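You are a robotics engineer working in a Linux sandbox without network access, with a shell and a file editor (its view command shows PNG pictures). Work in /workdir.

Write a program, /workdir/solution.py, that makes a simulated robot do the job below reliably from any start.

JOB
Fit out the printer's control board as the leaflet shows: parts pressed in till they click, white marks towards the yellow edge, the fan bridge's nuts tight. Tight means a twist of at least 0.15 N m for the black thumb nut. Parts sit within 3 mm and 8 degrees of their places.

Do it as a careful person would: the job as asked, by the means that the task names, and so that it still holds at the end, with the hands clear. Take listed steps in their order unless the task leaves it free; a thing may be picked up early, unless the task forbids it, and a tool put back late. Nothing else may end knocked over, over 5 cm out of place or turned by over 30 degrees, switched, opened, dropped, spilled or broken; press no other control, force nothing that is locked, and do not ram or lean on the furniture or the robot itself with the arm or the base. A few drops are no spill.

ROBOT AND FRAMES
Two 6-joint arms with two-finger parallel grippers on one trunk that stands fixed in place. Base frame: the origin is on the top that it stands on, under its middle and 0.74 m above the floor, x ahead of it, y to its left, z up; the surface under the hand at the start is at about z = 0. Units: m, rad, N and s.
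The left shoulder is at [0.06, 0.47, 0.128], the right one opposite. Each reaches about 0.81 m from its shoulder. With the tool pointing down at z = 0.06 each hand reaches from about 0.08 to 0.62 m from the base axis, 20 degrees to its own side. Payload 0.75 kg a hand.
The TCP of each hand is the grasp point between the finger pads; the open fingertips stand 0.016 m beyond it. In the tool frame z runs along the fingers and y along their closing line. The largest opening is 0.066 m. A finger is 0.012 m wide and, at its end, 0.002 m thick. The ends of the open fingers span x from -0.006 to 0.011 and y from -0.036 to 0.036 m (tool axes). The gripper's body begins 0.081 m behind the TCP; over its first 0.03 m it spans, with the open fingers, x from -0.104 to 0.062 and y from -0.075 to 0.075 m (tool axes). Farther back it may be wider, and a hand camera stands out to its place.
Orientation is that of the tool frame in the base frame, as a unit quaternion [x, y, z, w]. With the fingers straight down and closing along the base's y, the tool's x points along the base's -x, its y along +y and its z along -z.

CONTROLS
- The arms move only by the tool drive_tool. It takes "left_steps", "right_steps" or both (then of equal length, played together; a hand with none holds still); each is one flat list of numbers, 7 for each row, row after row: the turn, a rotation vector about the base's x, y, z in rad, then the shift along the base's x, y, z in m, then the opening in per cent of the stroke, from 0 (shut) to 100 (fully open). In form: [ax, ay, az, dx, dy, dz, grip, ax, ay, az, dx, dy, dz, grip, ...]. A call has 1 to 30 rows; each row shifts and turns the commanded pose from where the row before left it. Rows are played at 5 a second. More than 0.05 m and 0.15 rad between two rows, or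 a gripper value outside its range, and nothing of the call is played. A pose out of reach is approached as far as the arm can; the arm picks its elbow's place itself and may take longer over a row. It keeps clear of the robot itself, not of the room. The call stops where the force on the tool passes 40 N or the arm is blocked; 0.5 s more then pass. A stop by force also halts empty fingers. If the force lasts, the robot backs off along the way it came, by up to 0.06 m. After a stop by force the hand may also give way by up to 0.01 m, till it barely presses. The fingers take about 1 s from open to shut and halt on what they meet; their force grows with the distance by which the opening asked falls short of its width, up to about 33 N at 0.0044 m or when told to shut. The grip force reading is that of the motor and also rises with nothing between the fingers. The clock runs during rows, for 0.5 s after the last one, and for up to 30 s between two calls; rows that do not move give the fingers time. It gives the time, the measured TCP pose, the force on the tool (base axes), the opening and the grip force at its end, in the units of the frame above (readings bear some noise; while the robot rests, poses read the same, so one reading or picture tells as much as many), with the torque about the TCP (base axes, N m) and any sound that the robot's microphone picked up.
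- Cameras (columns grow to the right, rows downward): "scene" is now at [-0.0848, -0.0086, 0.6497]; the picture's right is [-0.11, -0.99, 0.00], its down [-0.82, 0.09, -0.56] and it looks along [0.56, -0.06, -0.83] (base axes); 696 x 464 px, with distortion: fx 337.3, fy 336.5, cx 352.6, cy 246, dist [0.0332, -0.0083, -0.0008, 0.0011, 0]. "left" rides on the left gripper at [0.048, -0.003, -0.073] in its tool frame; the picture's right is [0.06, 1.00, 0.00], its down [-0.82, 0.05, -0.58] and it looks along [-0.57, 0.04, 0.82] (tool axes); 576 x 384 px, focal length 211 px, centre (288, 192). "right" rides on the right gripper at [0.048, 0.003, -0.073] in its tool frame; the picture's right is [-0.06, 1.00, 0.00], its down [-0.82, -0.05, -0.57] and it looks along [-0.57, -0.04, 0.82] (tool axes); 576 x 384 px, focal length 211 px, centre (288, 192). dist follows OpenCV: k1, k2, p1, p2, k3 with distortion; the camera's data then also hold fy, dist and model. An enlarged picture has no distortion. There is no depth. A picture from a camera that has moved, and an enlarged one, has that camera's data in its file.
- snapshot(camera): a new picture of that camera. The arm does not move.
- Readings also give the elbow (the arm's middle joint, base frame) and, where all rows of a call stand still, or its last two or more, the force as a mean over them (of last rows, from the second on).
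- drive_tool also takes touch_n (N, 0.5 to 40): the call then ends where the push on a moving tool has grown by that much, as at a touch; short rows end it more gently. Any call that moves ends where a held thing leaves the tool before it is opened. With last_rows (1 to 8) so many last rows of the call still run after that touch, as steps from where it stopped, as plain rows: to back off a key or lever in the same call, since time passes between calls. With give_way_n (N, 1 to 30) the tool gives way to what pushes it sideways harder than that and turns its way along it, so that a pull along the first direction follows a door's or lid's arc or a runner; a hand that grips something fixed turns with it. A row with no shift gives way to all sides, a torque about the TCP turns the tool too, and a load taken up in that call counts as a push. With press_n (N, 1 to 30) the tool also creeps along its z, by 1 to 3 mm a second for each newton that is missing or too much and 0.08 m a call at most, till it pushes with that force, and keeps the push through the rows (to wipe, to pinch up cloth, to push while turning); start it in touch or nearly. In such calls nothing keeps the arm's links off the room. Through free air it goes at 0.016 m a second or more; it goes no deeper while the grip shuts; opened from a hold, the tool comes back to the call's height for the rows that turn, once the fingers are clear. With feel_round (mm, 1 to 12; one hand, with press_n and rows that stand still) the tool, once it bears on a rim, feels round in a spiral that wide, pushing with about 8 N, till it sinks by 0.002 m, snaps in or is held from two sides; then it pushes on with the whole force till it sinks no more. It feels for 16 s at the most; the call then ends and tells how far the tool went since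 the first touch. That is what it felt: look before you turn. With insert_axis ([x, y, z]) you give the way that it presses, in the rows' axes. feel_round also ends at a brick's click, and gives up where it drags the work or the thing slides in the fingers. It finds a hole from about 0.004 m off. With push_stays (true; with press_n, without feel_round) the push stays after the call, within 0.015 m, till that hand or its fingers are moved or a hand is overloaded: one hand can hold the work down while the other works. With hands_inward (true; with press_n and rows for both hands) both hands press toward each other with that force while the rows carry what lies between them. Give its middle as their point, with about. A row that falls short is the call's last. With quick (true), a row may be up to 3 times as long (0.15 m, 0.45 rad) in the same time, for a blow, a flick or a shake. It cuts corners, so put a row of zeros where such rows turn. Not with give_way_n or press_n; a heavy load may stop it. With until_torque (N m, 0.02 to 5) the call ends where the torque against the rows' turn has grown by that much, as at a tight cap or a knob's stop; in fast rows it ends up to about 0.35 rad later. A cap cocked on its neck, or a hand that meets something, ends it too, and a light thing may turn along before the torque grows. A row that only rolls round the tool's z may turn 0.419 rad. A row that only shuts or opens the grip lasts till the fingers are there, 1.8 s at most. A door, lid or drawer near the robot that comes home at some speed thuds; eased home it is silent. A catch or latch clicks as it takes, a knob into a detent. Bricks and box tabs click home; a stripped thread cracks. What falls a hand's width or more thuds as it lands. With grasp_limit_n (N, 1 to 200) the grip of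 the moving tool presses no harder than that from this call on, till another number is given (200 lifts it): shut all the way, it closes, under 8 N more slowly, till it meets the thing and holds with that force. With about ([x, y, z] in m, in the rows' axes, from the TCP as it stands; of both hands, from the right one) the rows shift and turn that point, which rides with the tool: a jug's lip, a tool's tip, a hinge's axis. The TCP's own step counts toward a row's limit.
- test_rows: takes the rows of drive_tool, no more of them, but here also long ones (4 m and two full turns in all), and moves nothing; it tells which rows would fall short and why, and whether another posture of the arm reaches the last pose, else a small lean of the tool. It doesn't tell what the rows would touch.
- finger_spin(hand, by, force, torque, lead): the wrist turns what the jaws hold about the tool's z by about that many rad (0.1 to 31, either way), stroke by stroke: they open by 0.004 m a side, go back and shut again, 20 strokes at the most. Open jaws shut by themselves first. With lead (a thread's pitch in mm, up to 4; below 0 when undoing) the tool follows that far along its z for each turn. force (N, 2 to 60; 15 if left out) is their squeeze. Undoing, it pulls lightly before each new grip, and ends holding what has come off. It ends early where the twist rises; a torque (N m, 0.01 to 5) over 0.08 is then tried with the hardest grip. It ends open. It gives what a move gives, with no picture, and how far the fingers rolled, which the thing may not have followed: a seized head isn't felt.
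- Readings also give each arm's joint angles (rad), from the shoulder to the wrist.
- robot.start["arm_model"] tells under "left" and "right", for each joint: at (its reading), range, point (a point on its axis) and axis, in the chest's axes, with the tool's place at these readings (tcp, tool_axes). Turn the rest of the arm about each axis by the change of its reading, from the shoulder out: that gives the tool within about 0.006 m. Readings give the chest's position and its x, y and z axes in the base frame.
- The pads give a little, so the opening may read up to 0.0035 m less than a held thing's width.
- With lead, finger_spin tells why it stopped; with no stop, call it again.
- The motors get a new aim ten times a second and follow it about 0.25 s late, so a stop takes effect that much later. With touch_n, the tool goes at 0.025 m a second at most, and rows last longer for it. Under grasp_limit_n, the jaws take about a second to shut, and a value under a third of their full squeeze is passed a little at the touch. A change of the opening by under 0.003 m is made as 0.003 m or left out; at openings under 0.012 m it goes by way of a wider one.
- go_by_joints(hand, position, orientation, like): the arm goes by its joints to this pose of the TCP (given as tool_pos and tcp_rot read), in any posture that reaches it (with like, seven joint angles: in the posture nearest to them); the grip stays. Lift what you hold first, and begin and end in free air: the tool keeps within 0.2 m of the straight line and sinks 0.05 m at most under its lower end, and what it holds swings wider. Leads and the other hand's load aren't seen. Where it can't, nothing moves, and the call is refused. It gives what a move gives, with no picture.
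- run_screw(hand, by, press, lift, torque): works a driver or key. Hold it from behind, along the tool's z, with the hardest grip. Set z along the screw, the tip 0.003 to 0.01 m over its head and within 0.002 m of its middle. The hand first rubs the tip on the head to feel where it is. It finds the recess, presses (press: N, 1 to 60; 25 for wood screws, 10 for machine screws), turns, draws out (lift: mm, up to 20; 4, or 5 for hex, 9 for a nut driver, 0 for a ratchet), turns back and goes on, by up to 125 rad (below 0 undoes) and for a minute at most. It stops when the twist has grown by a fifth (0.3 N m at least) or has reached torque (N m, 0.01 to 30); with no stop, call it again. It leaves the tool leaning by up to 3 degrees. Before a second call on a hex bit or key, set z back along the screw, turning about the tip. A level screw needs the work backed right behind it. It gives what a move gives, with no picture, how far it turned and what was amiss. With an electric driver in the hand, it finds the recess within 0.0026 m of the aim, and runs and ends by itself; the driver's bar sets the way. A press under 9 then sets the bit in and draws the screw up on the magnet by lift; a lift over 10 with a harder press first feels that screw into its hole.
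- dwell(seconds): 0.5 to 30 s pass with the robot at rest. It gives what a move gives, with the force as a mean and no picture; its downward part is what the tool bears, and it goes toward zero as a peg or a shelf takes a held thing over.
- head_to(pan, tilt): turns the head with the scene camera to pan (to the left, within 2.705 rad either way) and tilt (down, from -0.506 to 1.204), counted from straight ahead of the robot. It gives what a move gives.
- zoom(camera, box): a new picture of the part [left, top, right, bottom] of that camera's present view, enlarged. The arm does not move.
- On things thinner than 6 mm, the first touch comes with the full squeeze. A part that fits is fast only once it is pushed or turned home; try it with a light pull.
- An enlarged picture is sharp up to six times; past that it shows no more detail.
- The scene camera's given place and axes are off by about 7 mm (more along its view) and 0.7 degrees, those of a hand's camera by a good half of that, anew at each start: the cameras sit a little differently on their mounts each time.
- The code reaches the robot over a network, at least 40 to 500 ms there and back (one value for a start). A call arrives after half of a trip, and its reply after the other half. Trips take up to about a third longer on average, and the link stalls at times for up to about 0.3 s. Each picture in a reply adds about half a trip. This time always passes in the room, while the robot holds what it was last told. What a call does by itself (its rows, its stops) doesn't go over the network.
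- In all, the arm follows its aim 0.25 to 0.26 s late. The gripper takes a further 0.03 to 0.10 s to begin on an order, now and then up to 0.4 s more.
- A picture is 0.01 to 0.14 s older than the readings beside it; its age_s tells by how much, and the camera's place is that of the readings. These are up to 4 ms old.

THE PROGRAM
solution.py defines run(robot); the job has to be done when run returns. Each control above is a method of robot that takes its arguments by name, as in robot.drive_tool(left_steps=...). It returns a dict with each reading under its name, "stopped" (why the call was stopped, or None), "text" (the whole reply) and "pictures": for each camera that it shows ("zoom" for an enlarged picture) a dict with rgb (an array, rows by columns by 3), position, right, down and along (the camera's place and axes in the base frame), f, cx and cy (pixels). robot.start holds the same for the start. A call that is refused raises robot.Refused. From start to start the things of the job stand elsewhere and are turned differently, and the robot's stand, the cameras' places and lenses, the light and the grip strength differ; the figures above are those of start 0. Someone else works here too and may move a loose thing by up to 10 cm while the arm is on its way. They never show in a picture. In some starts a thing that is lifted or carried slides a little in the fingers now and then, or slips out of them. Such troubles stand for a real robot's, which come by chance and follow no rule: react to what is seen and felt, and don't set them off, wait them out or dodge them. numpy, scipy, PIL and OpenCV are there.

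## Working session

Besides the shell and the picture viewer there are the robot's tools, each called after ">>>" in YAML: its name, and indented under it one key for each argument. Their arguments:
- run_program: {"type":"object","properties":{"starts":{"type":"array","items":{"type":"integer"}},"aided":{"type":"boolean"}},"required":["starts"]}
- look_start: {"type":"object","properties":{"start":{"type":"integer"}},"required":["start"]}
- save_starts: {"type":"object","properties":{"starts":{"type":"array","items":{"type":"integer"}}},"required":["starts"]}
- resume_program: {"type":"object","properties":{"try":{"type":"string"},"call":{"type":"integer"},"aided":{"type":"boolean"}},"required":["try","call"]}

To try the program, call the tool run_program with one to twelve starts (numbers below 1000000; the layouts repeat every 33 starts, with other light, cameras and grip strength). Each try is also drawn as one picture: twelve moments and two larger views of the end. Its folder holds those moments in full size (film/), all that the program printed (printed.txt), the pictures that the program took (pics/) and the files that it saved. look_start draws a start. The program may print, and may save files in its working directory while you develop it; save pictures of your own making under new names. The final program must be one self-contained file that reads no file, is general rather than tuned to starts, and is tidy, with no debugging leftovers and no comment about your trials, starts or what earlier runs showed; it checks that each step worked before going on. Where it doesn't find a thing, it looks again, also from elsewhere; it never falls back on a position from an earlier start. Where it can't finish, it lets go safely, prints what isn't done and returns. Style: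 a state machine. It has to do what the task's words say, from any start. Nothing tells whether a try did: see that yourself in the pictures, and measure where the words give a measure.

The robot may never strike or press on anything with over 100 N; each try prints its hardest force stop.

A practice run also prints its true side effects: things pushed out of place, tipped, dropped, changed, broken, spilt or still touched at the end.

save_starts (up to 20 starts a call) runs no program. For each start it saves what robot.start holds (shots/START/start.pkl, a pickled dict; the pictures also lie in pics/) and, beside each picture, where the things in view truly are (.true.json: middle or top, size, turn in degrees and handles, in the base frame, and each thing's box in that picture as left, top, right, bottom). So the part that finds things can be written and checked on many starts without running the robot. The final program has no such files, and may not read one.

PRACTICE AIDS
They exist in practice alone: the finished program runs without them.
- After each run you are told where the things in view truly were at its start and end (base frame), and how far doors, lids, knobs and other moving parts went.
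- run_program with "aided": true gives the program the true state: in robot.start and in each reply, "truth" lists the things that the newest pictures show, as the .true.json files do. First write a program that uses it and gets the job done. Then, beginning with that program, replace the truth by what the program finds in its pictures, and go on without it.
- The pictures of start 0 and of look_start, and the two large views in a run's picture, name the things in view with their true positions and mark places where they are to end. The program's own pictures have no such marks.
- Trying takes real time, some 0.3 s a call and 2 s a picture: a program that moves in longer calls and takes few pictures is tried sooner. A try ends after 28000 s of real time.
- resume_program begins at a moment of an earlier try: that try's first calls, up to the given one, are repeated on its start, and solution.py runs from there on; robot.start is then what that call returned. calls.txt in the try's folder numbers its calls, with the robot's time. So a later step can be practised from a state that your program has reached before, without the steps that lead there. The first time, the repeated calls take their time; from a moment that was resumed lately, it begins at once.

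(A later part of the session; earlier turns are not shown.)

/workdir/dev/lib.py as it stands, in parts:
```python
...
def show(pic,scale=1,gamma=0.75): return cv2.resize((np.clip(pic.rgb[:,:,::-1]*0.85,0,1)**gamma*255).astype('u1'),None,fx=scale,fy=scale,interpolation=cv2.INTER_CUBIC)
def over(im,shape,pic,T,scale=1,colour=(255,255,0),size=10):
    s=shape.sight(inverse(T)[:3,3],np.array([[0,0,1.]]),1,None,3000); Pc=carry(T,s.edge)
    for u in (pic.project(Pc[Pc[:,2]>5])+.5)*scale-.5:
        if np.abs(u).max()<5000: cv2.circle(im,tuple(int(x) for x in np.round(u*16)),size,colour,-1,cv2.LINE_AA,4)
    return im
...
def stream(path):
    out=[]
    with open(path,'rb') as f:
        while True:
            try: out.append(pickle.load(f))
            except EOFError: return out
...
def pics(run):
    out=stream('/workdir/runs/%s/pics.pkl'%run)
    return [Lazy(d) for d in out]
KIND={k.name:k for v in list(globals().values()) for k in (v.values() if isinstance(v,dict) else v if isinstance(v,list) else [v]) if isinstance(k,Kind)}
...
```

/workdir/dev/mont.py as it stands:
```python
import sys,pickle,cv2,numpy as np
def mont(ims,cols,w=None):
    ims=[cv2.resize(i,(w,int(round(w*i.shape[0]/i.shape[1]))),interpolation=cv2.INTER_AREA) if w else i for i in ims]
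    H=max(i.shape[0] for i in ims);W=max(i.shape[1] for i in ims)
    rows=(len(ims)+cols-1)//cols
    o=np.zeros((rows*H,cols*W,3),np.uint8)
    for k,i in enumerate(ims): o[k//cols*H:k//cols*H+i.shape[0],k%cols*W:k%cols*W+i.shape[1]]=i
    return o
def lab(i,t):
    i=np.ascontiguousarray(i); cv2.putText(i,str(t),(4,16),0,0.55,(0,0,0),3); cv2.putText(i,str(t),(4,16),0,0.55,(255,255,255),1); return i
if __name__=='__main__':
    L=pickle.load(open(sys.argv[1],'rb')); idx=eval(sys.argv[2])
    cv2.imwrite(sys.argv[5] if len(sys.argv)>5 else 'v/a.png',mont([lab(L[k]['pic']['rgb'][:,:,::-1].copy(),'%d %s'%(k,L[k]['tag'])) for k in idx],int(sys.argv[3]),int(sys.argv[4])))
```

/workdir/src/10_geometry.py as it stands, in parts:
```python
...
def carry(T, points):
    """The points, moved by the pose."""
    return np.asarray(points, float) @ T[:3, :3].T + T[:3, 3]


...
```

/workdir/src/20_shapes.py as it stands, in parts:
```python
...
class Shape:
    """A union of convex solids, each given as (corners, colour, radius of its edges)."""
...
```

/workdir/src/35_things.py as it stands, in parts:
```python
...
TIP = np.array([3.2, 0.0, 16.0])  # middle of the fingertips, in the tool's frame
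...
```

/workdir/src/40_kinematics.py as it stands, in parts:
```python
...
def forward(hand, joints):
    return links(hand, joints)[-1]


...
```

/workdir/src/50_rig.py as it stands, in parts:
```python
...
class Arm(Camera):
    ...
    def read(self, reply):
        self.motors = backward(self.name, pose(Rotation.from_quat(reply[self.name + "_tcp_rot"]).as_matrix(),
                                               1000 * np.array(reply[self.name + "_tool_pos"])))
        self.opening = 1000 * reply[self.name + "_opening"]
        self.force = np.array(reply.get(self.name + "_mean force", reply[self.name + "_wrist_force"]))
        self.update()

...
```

>>> run_program:
  starts: [1,2,3,4]

```text
start 1: the program ran to its end; ended at 351 s after 204 calls; force stops 0; side effects: none; picture: runs/027_start1/film.png
truly, at the start (base frame, m): fan bridge middle [0.453, 0.27, 0.016], turned 110.0 degrees; blue driver module middle [0.374, 0.331, 0.008], turned -167.0 degrees; blue driver module middle [0.283, 0.372, 0.012], turned 160.0 degrees; gold driver module middle [0.34, 0.174, 0.016], turned 57.0 degrees; gold driver module middle [0.32, 0.125, 0.016], turned 7.0 degrees; red driver module middle [0.36, 0.1, 0.02], turned -90.0 degrees; processor module middle [0.314, 0.24, 0.015], turned 77.0 degrees; wireless module middle [0.3, 0.175, 0.015], turned -90.0 degrees; plug-in relay middle [0.103, 0.311, 0.008], turned 54.0 degrees; plug-in relay middle [0.216, 0.197, 0.016], turned -122.0 degrees; red fuse middle [0.31, -0.229, 0.011], turned 153.0 degrees; blue fuse middle [0.203, -0.21, 0.011], turned 173.0 degrees; yellow fuse middle [0.343, -0.182, 0.011], turned -26.0 degrees; green terminal block middle [0.365, -0.353, 0.015],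 turned -115.0 degrees; green terminal block middle [0.064, -0.33, 0.007], turned 179.0 degrees; orange terminal block middle [0.144, -0.23, 0.007], turned 180.0 degrees
truly, at the end (base frame, m): fan bridge middle [0.453, 0.27, 0.016], turned 110.0 degrees; blue driver module middle [0.374, 0.331, 0.008], turned -167.0 degrees; blue driver module middle [0.283, 0.372, 0.012], turned 160.0 degrees; gold driver module middle [0.395, 0.136, 0.016], turned 58.0 degrees; gold driver module middle [0.382, -0.05, 0.076], turned -90.0 degrees; red driver module middle [0.36, 0.1, 0.02], turned -90.0 degrees; processor module middle [0.314, 0.24, 0.015], turned 77.0 degrees; wireless module middle [0.3, 0.175, 0.015], turned -90.0 degrees; plug-in relay middle [0.103, 0.311, 0.008], turned 54.0 degrees; plug-in relay middle [0.216, 0.197, 0.016], turned -123.0 degrees; red fuse middle [0.294, 0.04, 0.074], turned -91.0 degrees; blue fuse middle [0.294, 0.018, 0.074], turned -90.0 degrees; yellow fuse middle [0.343, -0.182, 0.011], turned -26.0 degrees; green terminal block middle [0.365, -0.353, 0.015], turned -115.0 degrees; green terminal block middle [0.064, -0.33, 0.007], turned 179.0 degrees; orange terminal block middle [0.144, -0.23, 0.007], turned 180.0 degrees
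pick: the gold driver is not where it was

start 2: the program ran to its end; ended at 310 s after 199 calls; force stops 0; side effects: none; picture: runs/027_start2/film.png
truly, at the start (base frame, m): fan bridge middle [0.447, 0.279, 0.016], turned -92.0 degrees; blue driver module middle [0.317, 0.177, 0.016], turned -147.0 degrees; blue driver module middle [0.298, 0.131, 0.016], turned 3.0 degrees; gold driver module middle [0.36, 0.24, 0.02], turned -90.0 degrees; gold driver module middle [0.339, 0.297, 0.016], turned -44.0 degrees; red driver module middle [0.294, 0.239, 0.016], turned 87.0 degrees; processor module middle [0.36, 0.348, 0.015], turned 102.0 degrees; wireless module middle [0.3, 0.363, 0.015], turned 42.0 degrees; plug-in relay middle [0.229, 0.365, 0.016], turned 83.0 degrees; plug-in relay middle [0.109, 0.226, 0.008], turned 176.0 degrees; red fuse middle [0.337, -0.451, 0.003], turned -105.0 degrees; blue fuse middle [0.333, -0.326, 0.011], turned -152.0 degrees; yellow fuse middle [0.122, -0.226, 0.003], turned 161.0 degrees; green terminal block middle [0.091, -0.163, 0.007], turned -84.0 degrees; green terminal block middle [0.271, -0.2, 0.015], turned 33.0 degrees; orange terminal block middle [0.215, -0.227, 0.015], turned -75.0 degrees
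truly, at the end (base frame, m): fan bridge middle [0.447, 0.279, 0.016], turned -92.0 degrees; blue driver module middle [0.316, 0.177, 0.016], turned -147.0 degrees; blue driver module middle [0.298, 0.131, 0.016], turned 3.0 degrees; gold driver module middle [0.36, 0.24, 0.02], turned -90.0 degrees; gold driver module middle [0.339, 0.297, 0.016], turned -44.0 degrees; red driver module middle [0.294, 0.239, 0.016], turned 87.0 degrees; processor module middle [0.36, 0.348, 0.015], turned 102.0 degrees; wireless module middle [0.3, 0.363, 0.015], turned 42.0 degrees; plug-in relay middle [0.337, -0.044, 0.08], turned -90.0 degrees; plug-in relay middle [0.337, -0.081, 0.08], turned -90.0 degrees; red fuse middle [0.337, -0.451, 0.003], turned -105.0 degrees; blue fuse middle [0.333, -0.326, 0.011], turned -152.0 degrees; yellow fuse middle [0.122, -0.226, 0.003], turned 161.0 degrees; green terminal block middle [0.294, 0.016, 0.075], turned -90.0 degrees; green terminal block middle [0.271, -0.2, 0.015], turned 33.0 degrees; orange terminal block middle [0.215, -0.227, 0.015], turned -75.0 degrees
insert: the green terminal block is not to be made out in the hand
insert: the green terminal block is not to be made out in the hand

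start 3: the program ran to its end; ended at 512 s after 287 calls; force stops 0; side effects: none; picture: runs/027_start3/film.png
truly, at the start (base frame, m): fan bridge middle [0.435, 0.245, 0.016], turned -90.0 degrees; blue driver module middle [0.36, 0.33, 0.02], turned -90.0 degrees; blue driver module middle [0.492, 0.291, 0.013], turned -3.0 degrees; gold driver module middle [0.319, 0.148, 0.016], turned -100.0 degrees; gold driver module middle [0.337, 0.206, 0.016], turned 99.0 degrees; red driver module middle [0.493, 0.231, 0.012], turned -11.0 degrees; processor module middle [0.316, 0.279, 0.015], turned -76.0 degrees; wireless module middle [0.3, 0.225, 0.015], turned -90.0 degrees; plug-in relay middle [0.22, 0.362, 0.016], turned -146.0 degrees; plug-in relay middle [0.175, 0.137, 0.01], turned 112.0 degrees; red fuse middle [0.108, -0.128, 0.003], turned -43.0 degrees; blue fuse middle [0.202, -0.221, 0.011], turned -170.0 degrees; yellow fuse middle [0.367, -0.349, 0.011], turned -118.0 degrees; green terminal block middle [0.196, -0.429, 0.007], turned -121.0 degrees; green terminal block middle [0.113, -0.188, 0.007], turned 88.0 degrees; orange terminal block middle [0.205, -0.36, 0.015], turned -163.0 degrees
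truly, at the end (base frame, m): fan bridge middle [0.435, 0.245, 0.016], turned -90.0 degrees; blue driver module middle [0.36, 0.33, 0.02], turned -90.0 degrees; blue driver module middle [0.492, 0.291, 0.013], turned -5.0 degrees; gold driver module middle [0.319, 0.148, 0.016], turned -100.0 degrees; gold driver module middle [0.337, 0.206, 0.016], turned 99.0 degrees; red driver module middle [0.493, 0.231, 0.012], turned -11.0 degrees; processor module middle [0.316, 0.279, 0.015], turned -76.0 degrees; wireless module middle [0.3, 0.225, 0.015], turned -90.0 degrees; plug-in relay middle [0.22, 0.362, 0.016], turned -146.0 degrees; plug-in relay middle [0.175, 0.137, 0.01], turned 112.0 degrees; red fuse middle [0.108, -0.128, 0.003], turned -43.0 degrees; blue fuse middle [0.202, -0.22, 0.011], turned -170.0 degrees; yellow fuse middle [0.182, -0.067, 0.003], turned -68.0 degrees; green terminal block middle [0.196, -0.429, 0.007], turned -121.0 degrees; green terminal block middle [0.113, -0.188, 0.007], turned 88.0 degrees; orange terminal block middle [0.294, -0.047, 0.075], turned -90.0 degrees
check: the stick is not at its place
inspect: the yellow fuse has slipped out
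hand_over: the yellow fuse is not as it was
hand_over: the other hand missed the yellow fuse
inspect: the yellow fuse has slipped out
Not done: yellow fuse

start 4: the program ran to its end; ended at 311 s after 168 calls; force stops 0; side effects: none; picture: runs/027_start4/film.png
truly, at the start (base frame, m): fan bridge middle [0.415, 0.232, 0.016], turned -86.0 degrees; blue driver module middle [0.339, 0.095, 0.016], turned 20.0 degrees; blue driver module middle [0.36, 0.235, 0.02], turned -90.0 degrees; gold driver module middle [0.6, 0.199, 0.012], turned 78.0 degrees; gold driver module middle [0.484, 0.233, 0.015], turned -13.0 degrees; red driver module middle [0.301, 0.137, 0.016], turned 113.0 degrees; processor module middle [0.484, 0.29, 0.015], turned -121.0 degrees; wireless module middle [0.338, 0.201, 0.015], turned 97.0 degrees; plug-in relay middle [0.192, 0.334, 0.012], turned -97.0 degrees; plug-in relay middle [0.197, 0.204, 0.016], turned 142.0 degrees; red fuse middle [0.355, -0.334, 0.011], turned 26.0 degrees; blue fuse middle [0.215, -0.339, 0.011], turned 143.0 degrees; yellow fuse middle [0.203, -0.301, 0.011], turned 112.0 degrees; green terminal block middle [0.354, -0.428, 0.01], turned 135.0 degrees; green terminal block middle [0.098, -0.259, 0.007], turned 7.0 degrees; orange terminal block middle [0.287, -0.226, 0.015], turned -62.0 degrees
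truly, at the end (base frame, m): fan bridge middle [0.415, 0.232, 0.016], turned -86.0 degrees; blue driver module middle [0.382, 0.014, 0.076], turned -90.0 degrees; blue driver module middle [0.36, 0.235, 0.02], turned -90.0 degrees; gold driver module middle [0.6, 0.199, 0.012], turned 78.0 degrees; gold driver module middle [0.484, 0.233, 0.015], turned -13.0 degrees; red driver module middle [0.301, 0.137, 0.016], turned 113.0 degrees; processor module middle [0.338, -0.001, 0.071], turned -90.0 degrees; wireless module middle [0.338, -0.052, 0.072], turned -91.0 degrees; plug-in relay middle [0.192, 0.334, 0.011], turned -97.0 degrees; plug-in relay middle [0.197, 0.204, 0.016], turned 142.0 degrees; red fuse middle [0.354, -0.334, 0.011], turned 26.0 degrees; blue fuse middle [0.215, -0.339, 0.011], turned 143.0 degrees; yellow fuse middle [0.203, -0.301, 0.011], turned 112.0 degrees; green terminal block middle [0.354, -0.428, 0.01], turned 135.0 degrees; green terminal block middle [0.098, -0.259, 0.007], turned 7.0 degrees; orange terminal block middle [0.287, -0.226, 0.015], turned -62.0 degrees
```

```bash
cd /workdir; cat > dev/lg.sh <<'EOF'
#!/bin/bash
# lg.sh RUN from to [pattern]
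awk -v a=$2 -v b=$3 '{s=$0; sub(/^\[ */,"",s); t=s+0; if(t>=a&&t<=b) print}' /workdir/runs/$1/log.txt | grep -v -E "saved|survey" | grep -E "${4:-.}" | sed -E 's/ +/ /g; s/\[ /[/g; s/ \]/]/g; s/Spot\(colour=//; s/at=array//' | cut -c1-${W:-170}
EOF
chmod +x dev/lg.sh; dev/lg.sh 027_start4 150 320 | grep -v -E "grip|settled|locate|examine|meeting"
```

```text
[159 #79] watch right blue driver OK e 0.81 c 0.96 seen 101 sure 266 moved [-0.25 -0.05 0.03] [-2.13 1.56 -2.48]
[169 #86] STATE inspect blue driver cpu 11
[169 #87] watch right blue driver OK e 0.84 c 0.90 seen 80 sure 266 moved [-0.25 -0.02 -1.11] [1.1 0.01 -0.95]
[169 #87] next grasp None | held z [0.26 0.01 -0.97] y [0.02 -1. -0.] tip [-0.86 -0.04 10.33] w 13.2 c 0.00
[169 #87] STATE insert blue driver cpu 11
[184 #92] watch right blue driver OK e 0.67 c 0.86 seen 87 sure 266 moved [0.22 -0.18 0.11] [-0.16 0.14 -0.08]
[184 #92] sight e 0.57 seen 536 board off [-0.32 -0.02 -0.06] [0.41 -0.2 -1.39] => turn [0.68 -0.53 0.02] end [0.06 1.67 10.55]
[191 #97] push 4 F [-0.38 -2.4 5.36] turn [0.63 0.4 -0.6] end [0.98 -0.33 -0.42] open 11.8
[191 #98] watch right blue driver OK e 0.60 c 0.87 seen 80 sure 266 moved [-0.03 0.04 0.2] [-0.08 -0.03 -0.03]
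[191 #98] sight e 0.58 seen 548 board off [-0.32 -0.09 -0.09] [0.74 -0.25 -1.35] => turn [0.61 0.52 -0.37] end [0.56 -0.32 -0.49]
[193 #99] push 10 F [3.52 2.16 13.22] turn [1.6 2.28 -1.05] end [-0.39 -0.75 -2.31] open 11.8
[194 #100] reply drive_tool None heard: snap
[194 #100] push 16 F [8.07 9.85 19.28] turn [2.85 4.72 -1.91] end [-1.5 -1.02 -5.38] open 11.8
[194 #100] STATE release blue driver cpu 12
[199 #103] STATE check blue driver cpu 12
[199 #104] watch right blue driver OK e 0.57 c 0.93 seen 116 sure 266 moved [0.07 -2.15 1.28] [0.51 0.8 -0.48]
[199 #104] sits [2.78 2.26 -0.69] [-0.19 -0.18 0.55]
[201 #105] STATE begin_part processor cpu 12
[201 #105] STATE find processor cpu 12
[217 #112] STATE pick processor cpu 14
[217 #112] first grasp left z [0. 0. -1.] y [0. 1. 0.] tip [0. 0. -0.2] w 43.6 c 0.62 lean 0 slant 0
[225 #115] watch left processor OK e 0.69 c 0.89 seen 305 sure 331 moved [-0.35 1.17 -0.13] [0.65 -0.09 0.23]
[236 #123] STATE inspect processor cpu 15
[236 #124] watch left processor OK e 0.65 c 0.84 seen 345 sure 331 moved [0.25 0.14 0.48] [0. 0.07 -0.31]
[236 #124] next grasp None | held z [0. -0. -1.] y [0.01 1. -0.] tip [0.43 -0.08 -0.79] w 43.7 c 0.00
[236 #124] STATE insert processor cpu 15
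[244 #127] watch left processor OK e 0.67 c 0.87 seen 342 sure 331 moved [-0.04 -0.23 0.02] [-0.05 0. 0.1]
[244 #127] sight e 0.86 seen 496 board off [-0.12 0.52 -0.15] [-0.54 -0.2 -0.94] => turn [0.32 -0.8 -0.] end [1.25 1.23 5.3]
[252 #133] push 4 F [4.03 -7.57 11.59] turn [-0.14 -0.34 0.12] end [-0.01 0.28 -1.19] open 42.5
[252 #134] watch left processor OK e 0.59 c 0.85 seen 307 sure 331 moved [0.47 0.11 -0.01] [-0.16 0.03 0.1]
[252 #134] sight e 0.82 seen 442 board off [-0.1 0.49 -0.1] [-0.72 -0.33 -0.88] => turn [0.32 -0.2 0.06] end [-0.01 0.49 -1.14]
[254 #135] push 10 F [1.59 -2.88 12.56] turn [0.32 -0.32 0.05] end [-0.16 0.41 -2.15] open 42.5
[255 #136] reply drive_tool None heard: snap
[255 #136] push 16 F [3.75 -6.33 18.48] turn [0.32 -0.43 0.05] end [-0.21 0.28 -5.76] open 42.5
[255 #136] STATE release processor cpu 15
[260 #139] STATE check processor cpu 15
[260 #140] watch left processor OK e 0.68 c 0.94 seen 266 sure 331 moved [-0.31 0.14 -0.07] [-0.2 0.04 0.27]
[260 #140] sits [0.03 -0.17 -0.] [-0.15 0.43 0.66]
[262 #141] STATE begin_part wireless module cpu 15
[262 #141] STATE find wireless module cpu 15
[266 #144] STATE pick wireless module cpu 16
[266 #144] first grasp left z [0. -0.26 -0.97] y [-1. 0. 0.] tip [0. -0.25 1.31] w 20.6 c 1.12 lean 15 slant 0
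[272 #147] watch left wireless module OK e 0.76 c 0.88 seen 159 sure 141 moved [0.07 -0.64 0.09] [-0.41 0.27 -0.45]
[279 #151] STATE inspect wireless module cpu 16
[279 #152] watch left wireless module OK e 0.79 c 0.95 seen 143 sure 312 moved [2.28 -0.4 -0.34] [-0.13 0.82 -0.63]
[279 #152] next grasp None | held z [-0.01 -0.3 -0.95] y [-1. -0.01 0.01] tip [0.15 -1.48 1.85] w 20.4 c 0.00
[279 #152] STATE insert wireless module cpu 16
[288 #155] watch left wireless module OK e 0.76 c 0.80 seen 141 sure 312 moved [0.26 0.02 0.07] [-0.02 0.06 0.19]
[288 #155] sight e 0.93 seen 400 board off [-0.06 0.19 -0.16] [-0.34 -0.51 -1.11] => turn [0.63 0.3 0.38] end [-1.87 0.94 4.79]
[292 #158] push 4 F [-0.11 -1.16 5.75] turn [0.47 -0.62 -0.31] end [-0.3 0.71 -1.39] open 19.2
[292 #159] watch left wireless module OK e 0.79 c 0.79 seen 141 sure 312 moved [0.03 -0.08 0.] [0.01 -0.01 0.06]
[292 #159] sight e 0.92 seen 373 board off [-0.06 0.08 -0.24] [-0.68 -0.57 -0.84] => turn [0.5 -0.6 -0.22] end [0.06 0.75 -1.59]
[294 #160] push 10 F [0.87 -4.26 12.06] turn [1.16 -1.46 -0.51] end [-0.33 1.24 -3.06] open 19.2
[296 #161] push 16 F [5.33 -12.49 18.02] turn [2.05 -3.12 -1.19] end [-0.43 1. -3.94] open 19.2
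[297 #162] reply drive_tool None heard: snap
[297 #162] push 22 F [6.16 -14.37 24.47] turn [2.95 -4.26 -1.61] end [-0.12 1.58 -6.2] open 19.4
[297 #162] STATE release wireless module cpu 17
[302 #165] STATE check wireless module cpu 17
[302 #166] watch left wireless module OK e 0.75 c 0.76 seen 160 sure 312 moved [0.18 -0.58 0.76] [0.14 -0.06 0.16]
[302 #166] sits [3.05 -4.82 -0.8] [0.07 0.78 0.23]
[304 #167] STATE begin_part cpu 17
[304 #167] STATE finish cpu 17
```

```bash
cd /workdir && dev/lg.sh 027_start3 80 520 | grep -v -E "settled|meeting"
```

```text
[82 #38] grip right 60.0 -> 60.0
[83 #40] grip right 22.0 -> 21.9
[83 #49] STATE locate_bridge stick cpu 6
[90 #51] bridge 'black', ([439.23, 273.85, 10.]), area=1732.0) e 0.79 c 0.97 [array([434.05, 238.78, 21.17])]
[90 #51] STATE begin_part stick cpu 6
[90 #51] STATE find stick cpu 6
[90 #51] examine 'teal', ([252.72, -315.01, 10.]), area=396.0)
[96 #55] locate stick e 0.59 c 0.87 seen 86 score 406 [240.78 -301.04 24.4] tilt 3
[101 #58] locate stick e 0.63 c 0.96 seen 89 score 515 [241.13 -310.79 20.87] tilt 6
[101 #58] STATE pick stick cpu 7
[101 #58] first grasp right z [0. -0.26 -0.97] y [-1. 0. 0.] tip [0. 0.84 18.87] w 17.0 c 0.18 lean 14 slant 0
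[109 #61] watch right stick OK e 0.65 c 0.65 seen 42 sure 0 moved [-1.36 0.07 0.01] [0.04 2.14 -1.02]
[115 #66] grip right 0.0 -> 15.8
[117 #67] STATE inspect stick cpu 8
[117 #68] watch right stick OK e 0.70 c 0.71 seen 55 sure 0 moved [-0.14 0.12 0.12] [0.17 0.43 0.38]
[117 #68] next grasp None | held z [0. -0.26 -0.97] y [-1. 0. -0.] tip [-0.18 0.18 17.85] w 17.0 c 0.00
[117 #68] STATE insert stick cpu 8
[124 #71] watch right stick OK e 0.60 c 0.84 seen 55 sure 0 moved [-0.5 0.04 0.14] [0.02 0.23 0.02]
[124 #71] sight e 0.83 seen 479 board off [0.2 -0.14 0.14] [1.37 2.26 1.19] => turn [1.73 -1.26 0.17] end [0.43 4.44 -2.36]
[134 #79] push 4 F [0.13 1.02 8.44] turn [0.4 0.2 0.02] end [1.05 1.8 -2.57] open 15.8
[134 #80] watch right stick OK e 0.59 c 0.57 seen 55 sure 0 moved [0.24 -0.08 0.16] [0. -0.23 -0.02]
[134 #80] sight e 0.80 seen 435 board off [0.25 -0.28 0.03] [1.27 1.35 0.61] => turn [0.69 -0.02 0.28] end [0.97 0.74 -2.02]
[135 #81] push 10 F [2.21 5.46 12.88] turn [2.09 0.41 0.39] end [1.97 4.84 -8.92] open 15.8
[137 #82] push 16 F [3.73 9.31 19.65] turn [3.07 1.42 0.58] end [1.98 7.89 -9.72] open 15.8
[138 #83] push 22 F [-2.66 -6.18 20.37] turn [6.84 1.07 0.54] end [1.44 24.09 -22.07] open 16.0
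[138 #83] STATE release stick cpu 8
[140 #85] grip right 22.2 -> 21.9
[142 #86] STATE check stick cpu 8
[142 #87] watch right stick BAD e 0.25 c 0.94 seen 39 sure 0 moved [0.02 -0.93 -0.06] [-1.23 0. 0.1]
[144 #88] TROUBLE the stick is not at its place
[144 #88] STATE recover stick cpu 8
[146 #90] STATE find stick cpu 8
[156 #93] look around [334.53 67.84 73.]
[156 #93] examine 'teal', ([335.3 , 64.99, 71.]), area=430.0)
[159 #96] locate stick e 0.68 c 0.98 seen 121 score 704 [337.37 56.98 72.32] tilt 121
[165 #99] locate stick e 0.54 c 0.92 seen 97 score 462 [336.63 71.09 71.22] tilt 59
[169 #102] locate stick e 0.66 c 0.95 seen 117 score 647 [332.08 69.5 72.49] tilt 53
[176 #111] examine 'teal', ([350.34, 57.65, 71.]), area=76.0)
[183 #114] locate stick e 0.72 c 0.98 seen 118 score 726 [336.35 62.92 70.23] tilt 57
[183 #114] STATE pick stick cpu 13
[183 #114] first grasp left z [0. -0.87 -0.5] y [1. 0. 0.] tip [0. -0.76 26.4] w 17.0 c 0.38 lean 10 slant 0
[189 #117] watch left stick OK e 0.62 c 0.93 seen 110 sure 0 moved [-0.11 0.14 0.05] [-2.71 7.37 -1.13]
[195 #122] grip left 0.0 -> 16.3
[197 #123] STATE inspect stick cpu 13
[197 #124] watch left stick OK e 0.69 c 0.92 seen 105 sure 0 moved [1.37 -0.3 2.91] [0.24 -0.87 0.01]
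[197 #124] next grasp z [-1. 0. -0.] y [0. 1. 0.] tip [-0. 0. 9.35] w 7.6 c 1.02 | held z [-0.05 -0.88 -0.48] y [1. -0.05 -0.] tip [-0.17 0.07 26.24] w 17.4 c 0.00
[197 #124] STATE hand_over stick cpu 13
[210 #128] watch right stick OK e 0.63 c 0.83 seen 69 sure 0 moved [-3.04 -0.19 0.24] [0.52 1.07 3.14]
[216 #133] grip right 0.0 -> 6.8
[217 #134] grip left 26.4 -> 26.2
[219 #135] STATE inspect stick cpu 14
[219 #136] watch right stick OK e 0.52 c 0.73 seen 91 sure 0 moved [-0.27 3.85 -0.56] [-0.47 0.17 -0.65]
[219 #136] next grasp z [0. 0. -1.] y [0. -1. 0.] tip [-0. 0. 24.5] w 7.6 c 0.03 | held z [-1. -0.01 -0.07] y [-0.01 1. 0.] tip [0.08 -0.16 10.19] w 8.0 c 0.00
[219 #136] STATE hand_over stick cpu 14
[242 #143] watch left stick OK e 0.69 c 0.90 seen 65 sure 0 moved [0.51 -1.48 0.15] [-0.69 -0.05 -0.08]
[246 #146] grip left 0.0 -> 6.8
[247 #147] grip right 17.0 -> 16.8
[249 #148] STATE inspect stick cpu 14
[249 #149] watch left stick OK e 0.54 c 0.88 seen 67 sure 0 moved [-0.31 0.32 -1.6] [-0.56 -0.15 -0.33]
[249 #149] next grasp None | held z [0.01 0.01 -1.] y [0.03 -1. -0.01] tip [0.84 0.11 24.74] w 8.0 c 0.00
[249 #149] STATE insert stick cpu 14
[268 #155] watch left stick OK e 0.45 c 0.79 seen 66 sure 0 moved [-0.05 0.37 0.11] [0.08 0.03 -0.08]
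[268 #155] sight e 0.81 seen 408 board off [0.28 0.06 0.21] [0.35 0.54 0.45] => turn [0.1 0.28 0.04] end [-0.12 1. 4.96]
[277 #163] push 4 F [0.82 -3.39 9.86] turn [-0.34 -0.08 0.13] end [0.69 -0.12 -0.42] open 6.8
[277 #164] watch left stick OK e 0.48 c 0.77 seen 66 sure 0 moved [0.14 0.22 -0.15] [-0.35 -0.06 0.02]
[277 #164] sight e 0.81 seen 398 board off [0.15 0.01 0.25] [0.63 0.57 0.75] => turn [-0.08 0.19 -0.07] end [-0.01 -0.16 -0.69]
[278 #165] reply drive_tool None heard: snap
[278 #165] push 10 F [0.51 -2.57 13.78] turn [-0.08 0.64 0.19] end [-0.32 0.45 -4.83] open 6.8
[278 #165] STATE release stick cpu 15
[280 #167] grip left 13.0 -> 12.9
[282 #168] STATE check stick cpu 15
[282 #169] watch left stick OK e 0.63 c 0.96 seen 51 sure 0 moved [-1.41 0.08 1.05] [0.03 0.58 -0.04]
[282 #169] sits [-1.63 0.69 1.36] [-0.07 0.69 1.86]
[284 #170] STATE begin_part orange terminal block cpu 15
[284 #170] STATE find orange terminal block cpu 15
[284 #170] examine 'orange', ([203.07, -367.73, 10.]), area=521.0)
[293 #174] locate orange terminal block e 0.72 c 0.92 seen 137 score 568 [196.31 -361.4 16.08] tilt 88
[293 #174] STATE pick orange terminal block cpu 16
[293 #174] first grasp right z [-1. 0. -0.] y [0. 1. 0.] tip [-2.1 0. 4.25] w 22.6 c 0.03 lean 2 slant 0
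[301 #177] watch right orange terminal block OK e 0.61 c 0.94 seen 185 sure 90 moved [0.71 -0.94 0.31] [-0.25 1.05 -0.7]
[305 #181] grip right 0.0 -> 21.8
[307 #182] STATE inspect orange terminal block cpu 16
[307 #183] watch right orange terminal block OK e 0.49 c 0.95 seen 185 sure 160 moved [-0.35 0.98 0.48] [-4.25 -0.13 -1.42]
[307 #183] next grasp z [0. -0. -1.] y [-1. 0. 0.] tip [0. -0. 6.4] w 12.8 c 0.70 | held z [-1. 0.01 -0.02] y [0.01 1. 0.01] tip [1.83 0.1 6.46] w 23.0 c 0.00
[307 #183] STATE hand_over orange terminal block cpu 16
[323 #188] watch left orange terminal block OK e 0.62 c 0.90 seen 166 sure 160 moved [0.57 -0.95 -0.56] [-1.03 0.16 -0.01]
[329 #193] grip left 0.0 -> 11.7
[330 #194] grip right 32.0 -> 31.6
[332 #195] STATE inspect orange terminal block cpu 16
[332 #196] watch left orange terminal block OK e 0.58 c 0.84 seen 176 sure 160 moved [-0.89 -0.4 0.32] [-0.08 -0.21 -0.35]
[332 #196] next grasp None | held z [-0.01 0.02 -1.] y [-1. 0.01 0.01] tip [0.11 0.71 7.05] w 12.9 c 0.00
[332 #196] STATE insert orange terminal block cpu 16
[347 #200] watch left orange terminal block OK e 0.49 c 0.92 seen 176 sure 160 moved [-0.04 0.5 -0.5] [0.08 -0.53 -0.74]
[347 #200] sight e 0.88 seen 392 board off [0.4 -0.42 -0.17] [0.88 0.51 -0.63] => turn [1.54 1.21 -1.67] end [-0.58 0.68 1.26]
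[355 #207] push 4 F [0.99 -2.18 1.81] turn [0.18 0.24 -0.23] end [-0.72 0.48 -2.51] open 11.7
[355 #208] watch left orange terminal block OK e 0.51 c 0.92 seen 167 sure 160 moved [-0.29 -0.14 0.02] [-0.06 -0.01 -0.16]
[355 #208] sight e 0.89 seen 398 board off [0.42 -0.43 -0.08] [0.53 1.13 -0.93] => turn [-0.14 0.1 -0.29] end [-0.4 -0.2 -2.37]
[357 #209] push 10 F [3.47 -8.44 14.2] turn [-0.29 0.11 0.1] end [-0.32 -0.37 -5.94] open 11.7
[358 #210] reply drive_tool None heard: snap
[358 #210] push 16 F [3.48 -8.94 20.95] turn [-0.7 0.03 0.08] end [0.11 -0.85 -6.88] open 11.7
[358 #210] STATE release orange terminal block cpu 17
[360 #212] grip left 17.9 -> 17.9
[362 #213] STATE check orange terminal block cpu 17
[362 #214] watch left orange terminal block OK e 0.53 c 0.88 seen 165 sure 160 moved [-0.47 -0.32 -0.18] [0.28 0.03 0.74]
[362 #214] sits [-1.19 -0.31 -0.18] [0.13 -0.7 1.6]
[364 #215] reply drive_tool None left hand out of reach, approached as far as the arm can: row 3 (row 3: the arm is stretched; short by 0.005 m and 0.0 rad)
[364 #215] STATE begin_part yellow fuse cpu 17
[364 #215] STATE find yellow fuse cpu 17
[364 #215] examine 'gold', ([365.04, -352.03, 10.]), area=254.0)
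[373 #219] locate gold driver e 0.38 c 0.59 seen 248 score 56 [364.11 -331.25 -16.61] tilt 153
[373 #219] locate yellow fuse e 0.74 c 0.80 seen 139 score 280 [359.04 -353.76 14.78] tilt 92
[373 #219] STATE pick yellow fuse cpu 18
[373 #219] first grasp right z [0. 1. 0.] y [1. 0. 0.] tip [0. 1.95 6.15] w 18.5 c 0.27 lean 2 slant 0
[382 #222] watch right yellow fuse OK e 0.86 c 0.98 seen 106 sure 0 moved [0.79 0.46 -0.16] [-0.5 0.59 2.18]
[388 #228] grip right 0.0 -> 17.9
[390 #229] STATE inspect yellow fuse cpu 18
[390 #230] watch right yellow fuse OK e 0.83 c 0.96 seen 97 sure 0 moved [0.91 -1.74 -1.88] [-0.33 0.03 0.37]
[390 #230] next grasp z [0. 0. -1.] y [0. 1. 0.] tip [0. 0. 6.3] w 4.5 c 0.03 | held z [-0.03 1. -0.02] y [1. 0.03 -0.03] tip [0.38 1.9 6.33] w 19.1 c 0.00
[390 #230] STATE hand_over yellow fuse cpu 18
[409 #235] watch left yellow fuse OK e 0.51 c 0.89 seen 47 sure 0 moved [-0.4 0.27 1.45] [-2.68 4.02 -0.31]
[413 #238] grip left 0.0 -> 3.7
[414 #239] reply drive_tool stopped in row 1 (left hand): the held thing left the tool; the commanded pose is now the measured one stopped in row 1 (left hand): the held 
[414 #239] grip right 28.1 -> 27.9
[416 #240] STATE inspect yellow fuse cpu 18
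[416 #240] TROUBLE the yellow fuse has slipped out
[416 #240] STATE recover yellow fuse cpu 18
[418 #242] STATE find yellow fuse cpu 18
[427 #245] look around [148.63 -94.12 10.]
[427 #245] examine 'gold', ([148.35, -133.53, 10.]), area=186.0)
[430 #248] locate gold driver e 0.28 c 0.72 seen 269 score 87 [136.43 -126.33 -24.26] tilt 83
[430 #248] locate yellow fuse e 0.70 c 0.96 seen 110 score 350 [148.35 -136.88 8.3] tilt 90
[434 #251] locate gold driver e 0.38 c 0.88 seen 109 score 232 [141.52 -147.64 -18.7] tilt 35
[434 #251] locate yellow fuse e 0.86 c 0.97 seen 102 score 417 [148.06 -134.28 9.05] tilt 91
[434 #251] STATE pick yellow fuse cpu 20
[434 #251] first grasp right z [0. -1. 0.] y [1. 0. 0.] tip [0. -1.95 6.15] w 18.5 c 0.13 lean 1 slant 0
[443 #254] watch right yellow fuse OK e 0.78 c 0.98 seen 133 sure 0 moved [0.67 -0.21 -0.24] [0.31 -0.94 -2.3]
[449 #259] grip right 0.0 -> 17.9
[451 #260] STATE inspect yellow fuse cpu 20
[451 #261] watch right yellow fuse OK e 0.63 c 0.98 seen 136 sure 0 moved [-2.24 0.15 0.89] [-0.09 -0.92 -0.03]
[451 #261] next grasp z [0. 0. -1.] y [0. 1. 0.] tip [-0. 0. 8.1] w 4.5 c 0.11 | held z [-0.02 -1. -0.04] y [1. -0.02 0.] tip [0.06 -1.35 5.86] w 19.1 c 0.00
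[451 #261] STATE hand_over yellow fuse cpu 20
[463 #265] watch left yellow fuse OK e 0.86 c 0.98 seen 50 sure 0 moved [0.33 0.21 -0.62] [-0.96 -2.41 4.4]
[465 #266] TROUBLE the yellow fuse is not as it was
[465 #266] STATE recover yellow fuse cpu 20
[467 #268] STATE inspect yellow fuse cpu 20
[467 #269] watch right yellow fuse OK e 0.59 c 0.96 seen 133 sure 0 moved [-1.32 -0.26 0.51] [-0.04 0.09 -0.16]
[467 #269] next grasp z [0. 0. -1.] y [0. 1. 0.] tip [-0. 0. 8.1] w 4.5 c 0.24 | held z [-0.02 -1. -0.06] y [1. -0.02 -0.] tip [0.1 -1.51 5.98] w 19.1 c 0.00
[467 #269] STATE hand_over yellow fuse cpu 20
[486 #274] watch left yellow fuse OK e 0.62 c 0.86 seen 47 sure 0 moved [0.31 -0.63 -0.05] [-3.23 -2.93 0.72]
[490 #278] reply drive_tool None heard: thud
[490 #278] grip left 0.0 -> 0.3
[492 #279] grip left 16.5 -> 16.0
[493 #280] TROUBLE the other hand missed the yellow fuse
[493 #280] STATE recover yellow fuse cpu 20
[497 #283] reply drive_tool stopped in row 1 (right hand): the held thing left the tool; the commanded pose is now the measured one stopped in row 1 (right hand): the hel
[497 #283] grip left 25.8 -> 25.8
[498 #284] STATE inspect yellow fuse cpu 20
[498 #284] TROUBLE the yellow fuse has slipped out
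[498 #284] STATE give_up yellow fuse cpu 20
[498 #284] STATE finish yellow fuse cpu 20
```

```bash
cd /workdir && cat > /tmp/t1.py <<'EOF'
exec(open('/workdir/dev/lib.py').read())
L=pics('027_start3'); ims=[]
for d in L:
    if d['n'] in (55,58,61,68,80,128,143,155,230,235,265,274) and d['kind'] in('stick','yellow fuse'):
        im=show(d['P']); over(im,KIND[d['kind']].shape,d['P'],d['T'])
        if d['n'] in (128,143,235,265,274):
            for s,p in d['hidden'][:4]: over(im,Shape(s,1),d['P'],p,colour=(0,0,255))
        ims.append(lab(im,'#%d'%d['n']))
cv2.imwrite('v/a.png',mont(ims,3,576))
EOF
python3 /tmp/t1.py
```

```text
(no output)
```

View /workdir/v/a.png

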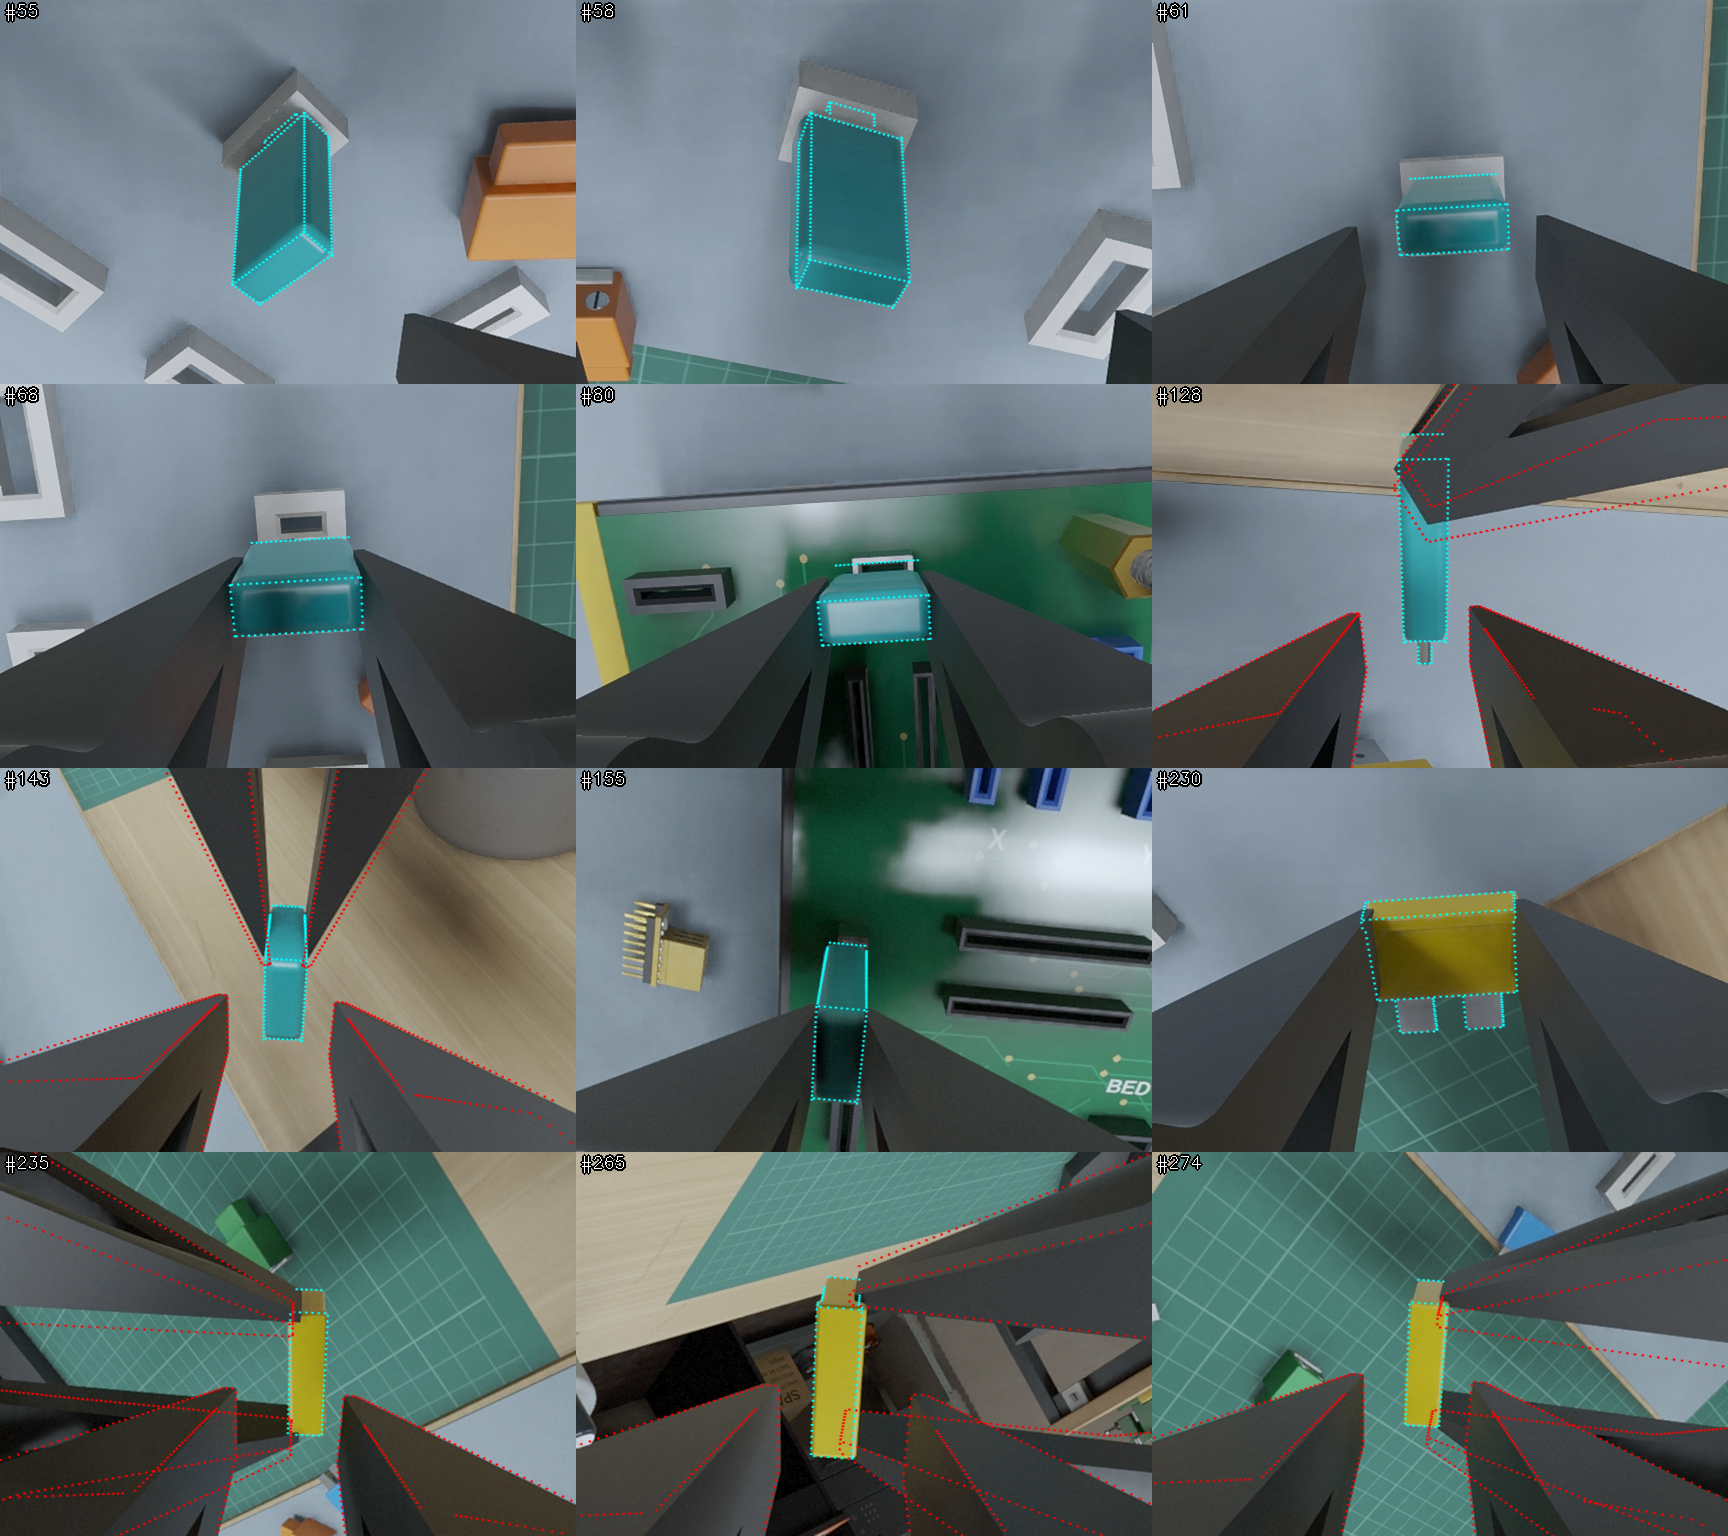

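```bash
cd /workdir && cat > /tmp/t1.py <<'EOF'
exec(open('/workdir/dev/lib.py').read())
C=stream('runs/027_start3/calls.pkl')
def showc(ns,h):
  for k,c in enumerate(C):
    if c['n'] in ns:
        a=c['arms'][h]; p=C[k-1]['arms'][h]; st=np.array(c['args'].get(h+'_steps',[])).reshape(-1,7)
        T=forward(h,p['aim']) if False else None
        print(c['n'],'t %.1f'%c['clock'],len(st),'sum',st[:,3:6].sum(0)*1000,'tip',carry(a['tool'],TIP),'moved',a['tool'][:3,3]-p['tool'][:3,3],'F',a['force'],'q',a['joints'])
showc(range(67,84),'right')
showc(range(197,207),'left')
EOF
python3 /tmp/t1.py; dev/lg.sh 027_start3 117 135 | grep -E "settled|sight"; grep -h settled runs/027*/log.txt | awk '{print $4}' | sort | uniq -c
```

```text
67 t 116.8 7 sum [ 1.85  3.55 46.35] tip [ 238.25 -302.17   72.09] moved [-0.17  0.75 39.96] F [ 0.6  0.4 -2.4] q [ 0.9  -0.09  2.19 -0.16  1.26 -0.6 ]
69 t 123.6 30 sum [ 91.68 373.03  28.7 ] tip [336.38  86.56  96.17] moved [ 98.2  374.76  24.36] F [-0.6 -2.6  1.5] q [1.06 1.01 0.33 0.13 1.61 2.66]
70 t 124.4 1 sum [0. 0. 0.] tip [336.48  86.56  96.07] moved [ 0.1  0.  -0.1] F [-0.89 -1.92  2.21] q [1.06 1.01 0.33 0.13 1.61 2.66]
72 t 125.7 2 sum [-0.39  3.34 15.9 ] tip [340.28  86.77  93.  ] moved [ 3.43 -0.05 -3.19] F [5.1 4.2 2. ] q [1.06 0.95 0.47 0.12 1.51 2.66]
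73 t 126.7 2 sum [-4.95  3.98 11.57] tip [331.76  96.49 122.32] moved [-8.55  9.03 28.97] F [-2.9 -6.3 -1.6] q [1.08 0.95 0.36 0.13 1.56 2.66]
74 t 127.9 3 sum [  8.65  -7.11 -24.99] tip [332.68  94.11  96.01] moved [  1.    -1.96 -26.09] F [3.6 9.1 6.8] q [1.08 0.94 0.47 0.12 1.5  2.66]
75 t 128.9 2 sum [ 3.7  -3.76 -9.78] tip [335.84  90.27  95.81] moved [ 3.17 -3.61 -0.09] F [-4.7 -5.3  3.7] q [1.07 0.96 0.44 0.12 1.53 2.65]
76 t 129.9 2 sum [-0.51  0.42 20.09] tip [338.91  87.99  96.22] moved [ 3.13 -2.31  0.4 ] F [2.4 2.9 0.6] q [1.06 0.95 0.44 0.12 1.53 2.65]
77 t 131.0 2 sum [-4.23  2.83  4.6 ] tip [339.78  87.95  96.8 ] moved [0.72 0.   0.6 ] F [4.6 9.4 0.6] q [1.06 0.96 0.44 0.11 1.53 2.65]
78 t 132.4 4 sum [-4.39  2.72  0.3 ] tip [336.11  89.24  96.2 ] moved [-3.63  1.15 -0.67] F [ 3.5  4.9 -0.5] q [1.07 0.93 0.5  0.12 1.49 2.65]
79 t 133.6 3 sum [  2.49  -5.69 -27.06] tip [335.25  88.64  95.89] moved [-0.89 -0.52 -0.27] F [0.13 1.02 8.44] q [1.07 0.92 0.5  0.11 1.49 2.65]
81 t 135.4 4 sum [  0.24  -5.17 -12.6 ] tip [334.11  85.17  88.95] moved [-1.23 -3.11 -6.77] F [ 2.21  5.46 12.88] q [1.08 0.92 0.53 0.09 1.49 2.65]
82 t 136.8 4 sum [ -1.34  -7.52 -18.23] tip [333.67  82.54  88.12] moved [-0.69 -2.37 -0.72] F [ 3.73  9.31 19.65] q [1.08 0.91 0.55 0.07 1.48 2.65]
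83 t 138.2 4 sum [ -2.19  -6.07 -11.77] tip [334.4   68.01  75.56] moved [  0.81 -13.53 -12.17] F [-2.66 -6.18 20.37] q [1.08 0.9  0.59 0.05 1.51 2.65]
197 t 339.4 0 sum [0. 0. 0.] tip [212.67 144.83 102.48] moved [0.12 0.21 0.31] F [ 1.3 -0.9 -0.7] q [-0.63  0.05  2.21 -1.08  1.12  0.52]
198 t 340.8 0 sum [0. 0. 0.] tip [212.66 144.83 102.58] moved [-0.   0.   0.1] F [ 1.3 -0.3 -0.3] q [-0.63  0.05  2.21 -1.08  1.12  0.52]
199 t 347.4 30 sum [  79.24 -207.31    1.76] tip [291.01 -49.01  89.61] moved [  69.11 -200.64   -6.43] F [-2.8  6.9 -0.5] q [-1.15  0.98  0.39  0.01  1.82 -2.69]
201 t 348.7 2 sum [-0.42  1.31 11.33] tip [290.81 -49.31  85.43] moved [-0.63  0.04 -4.24] F [ 2.9 -7.9  0.2] q [-1.16  0.9   0.56  0.02  1.71 -2.72]
202 t 349.7 2 sum [1.86 0.26 8.4 ] tip [291.72 -49.5   90.7 ] moved [ 0.91 -0.07  5.26] F [ 0.5 -0.5 -2.5] q [-1.16  0.9   0.54  0.02  1.72 -2.73]
203 t 350.8 2 sum [-3.62  0.8  -3.14] tip [290.1  -49.19  92.07] moved [-1.51  0.31  1.36] F [ 1.  -4.3 -0.8] q [-1.16  0.9   0.54  0.01  1.72 -2.72]
204 t 351.8 2 sum [  1.13   0.47 -17.61] tip [291.16 -48.58  89.19] moved [ 1.01  0.49 -2.86] F [-2.4  5.3  0.1] q [-1.16  0.91  0.53  0.02  1.73 -2.73]
205 t 352.8 2 sum [ 0.32 -1.36 18.05] tip [291.22 -49.03  89.55] moved [-0.01 -0.4   0.35] F [ 2.6 -7.   0.8] q [-1.16  0.9   0.54  0.02  1.72 -2.72]
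206 t 354.0 3 sum [ 1.33  0.5  -2.9 ] tip [291.21 -49.64  89.4 ] moved [-0.01 -0.52 -0.17] F [ 2.5 -5.4  0.3] q [-1.16  0.89  0.56  0.02  1.71 -2.72]
[124 #71] sight e 0.83 seen 479 board off [0.2 -0.14 0.14] [1.37 2.26 1.19] => turn [1.73 -1.26 0.17] end [0.43 4.44 -2.36]
[131 #77] settled False [-0.15 -0.64 0.28 -3.53 3.46 3.4]
[134 #80] sight e 0.80 seen 435 board off [0.25 -0.28 0.03] [1.27 1.35 0.61] => turn [0.69 -0.02 0.28] end [0.97 0.74 -2.02]
     64 settled
```

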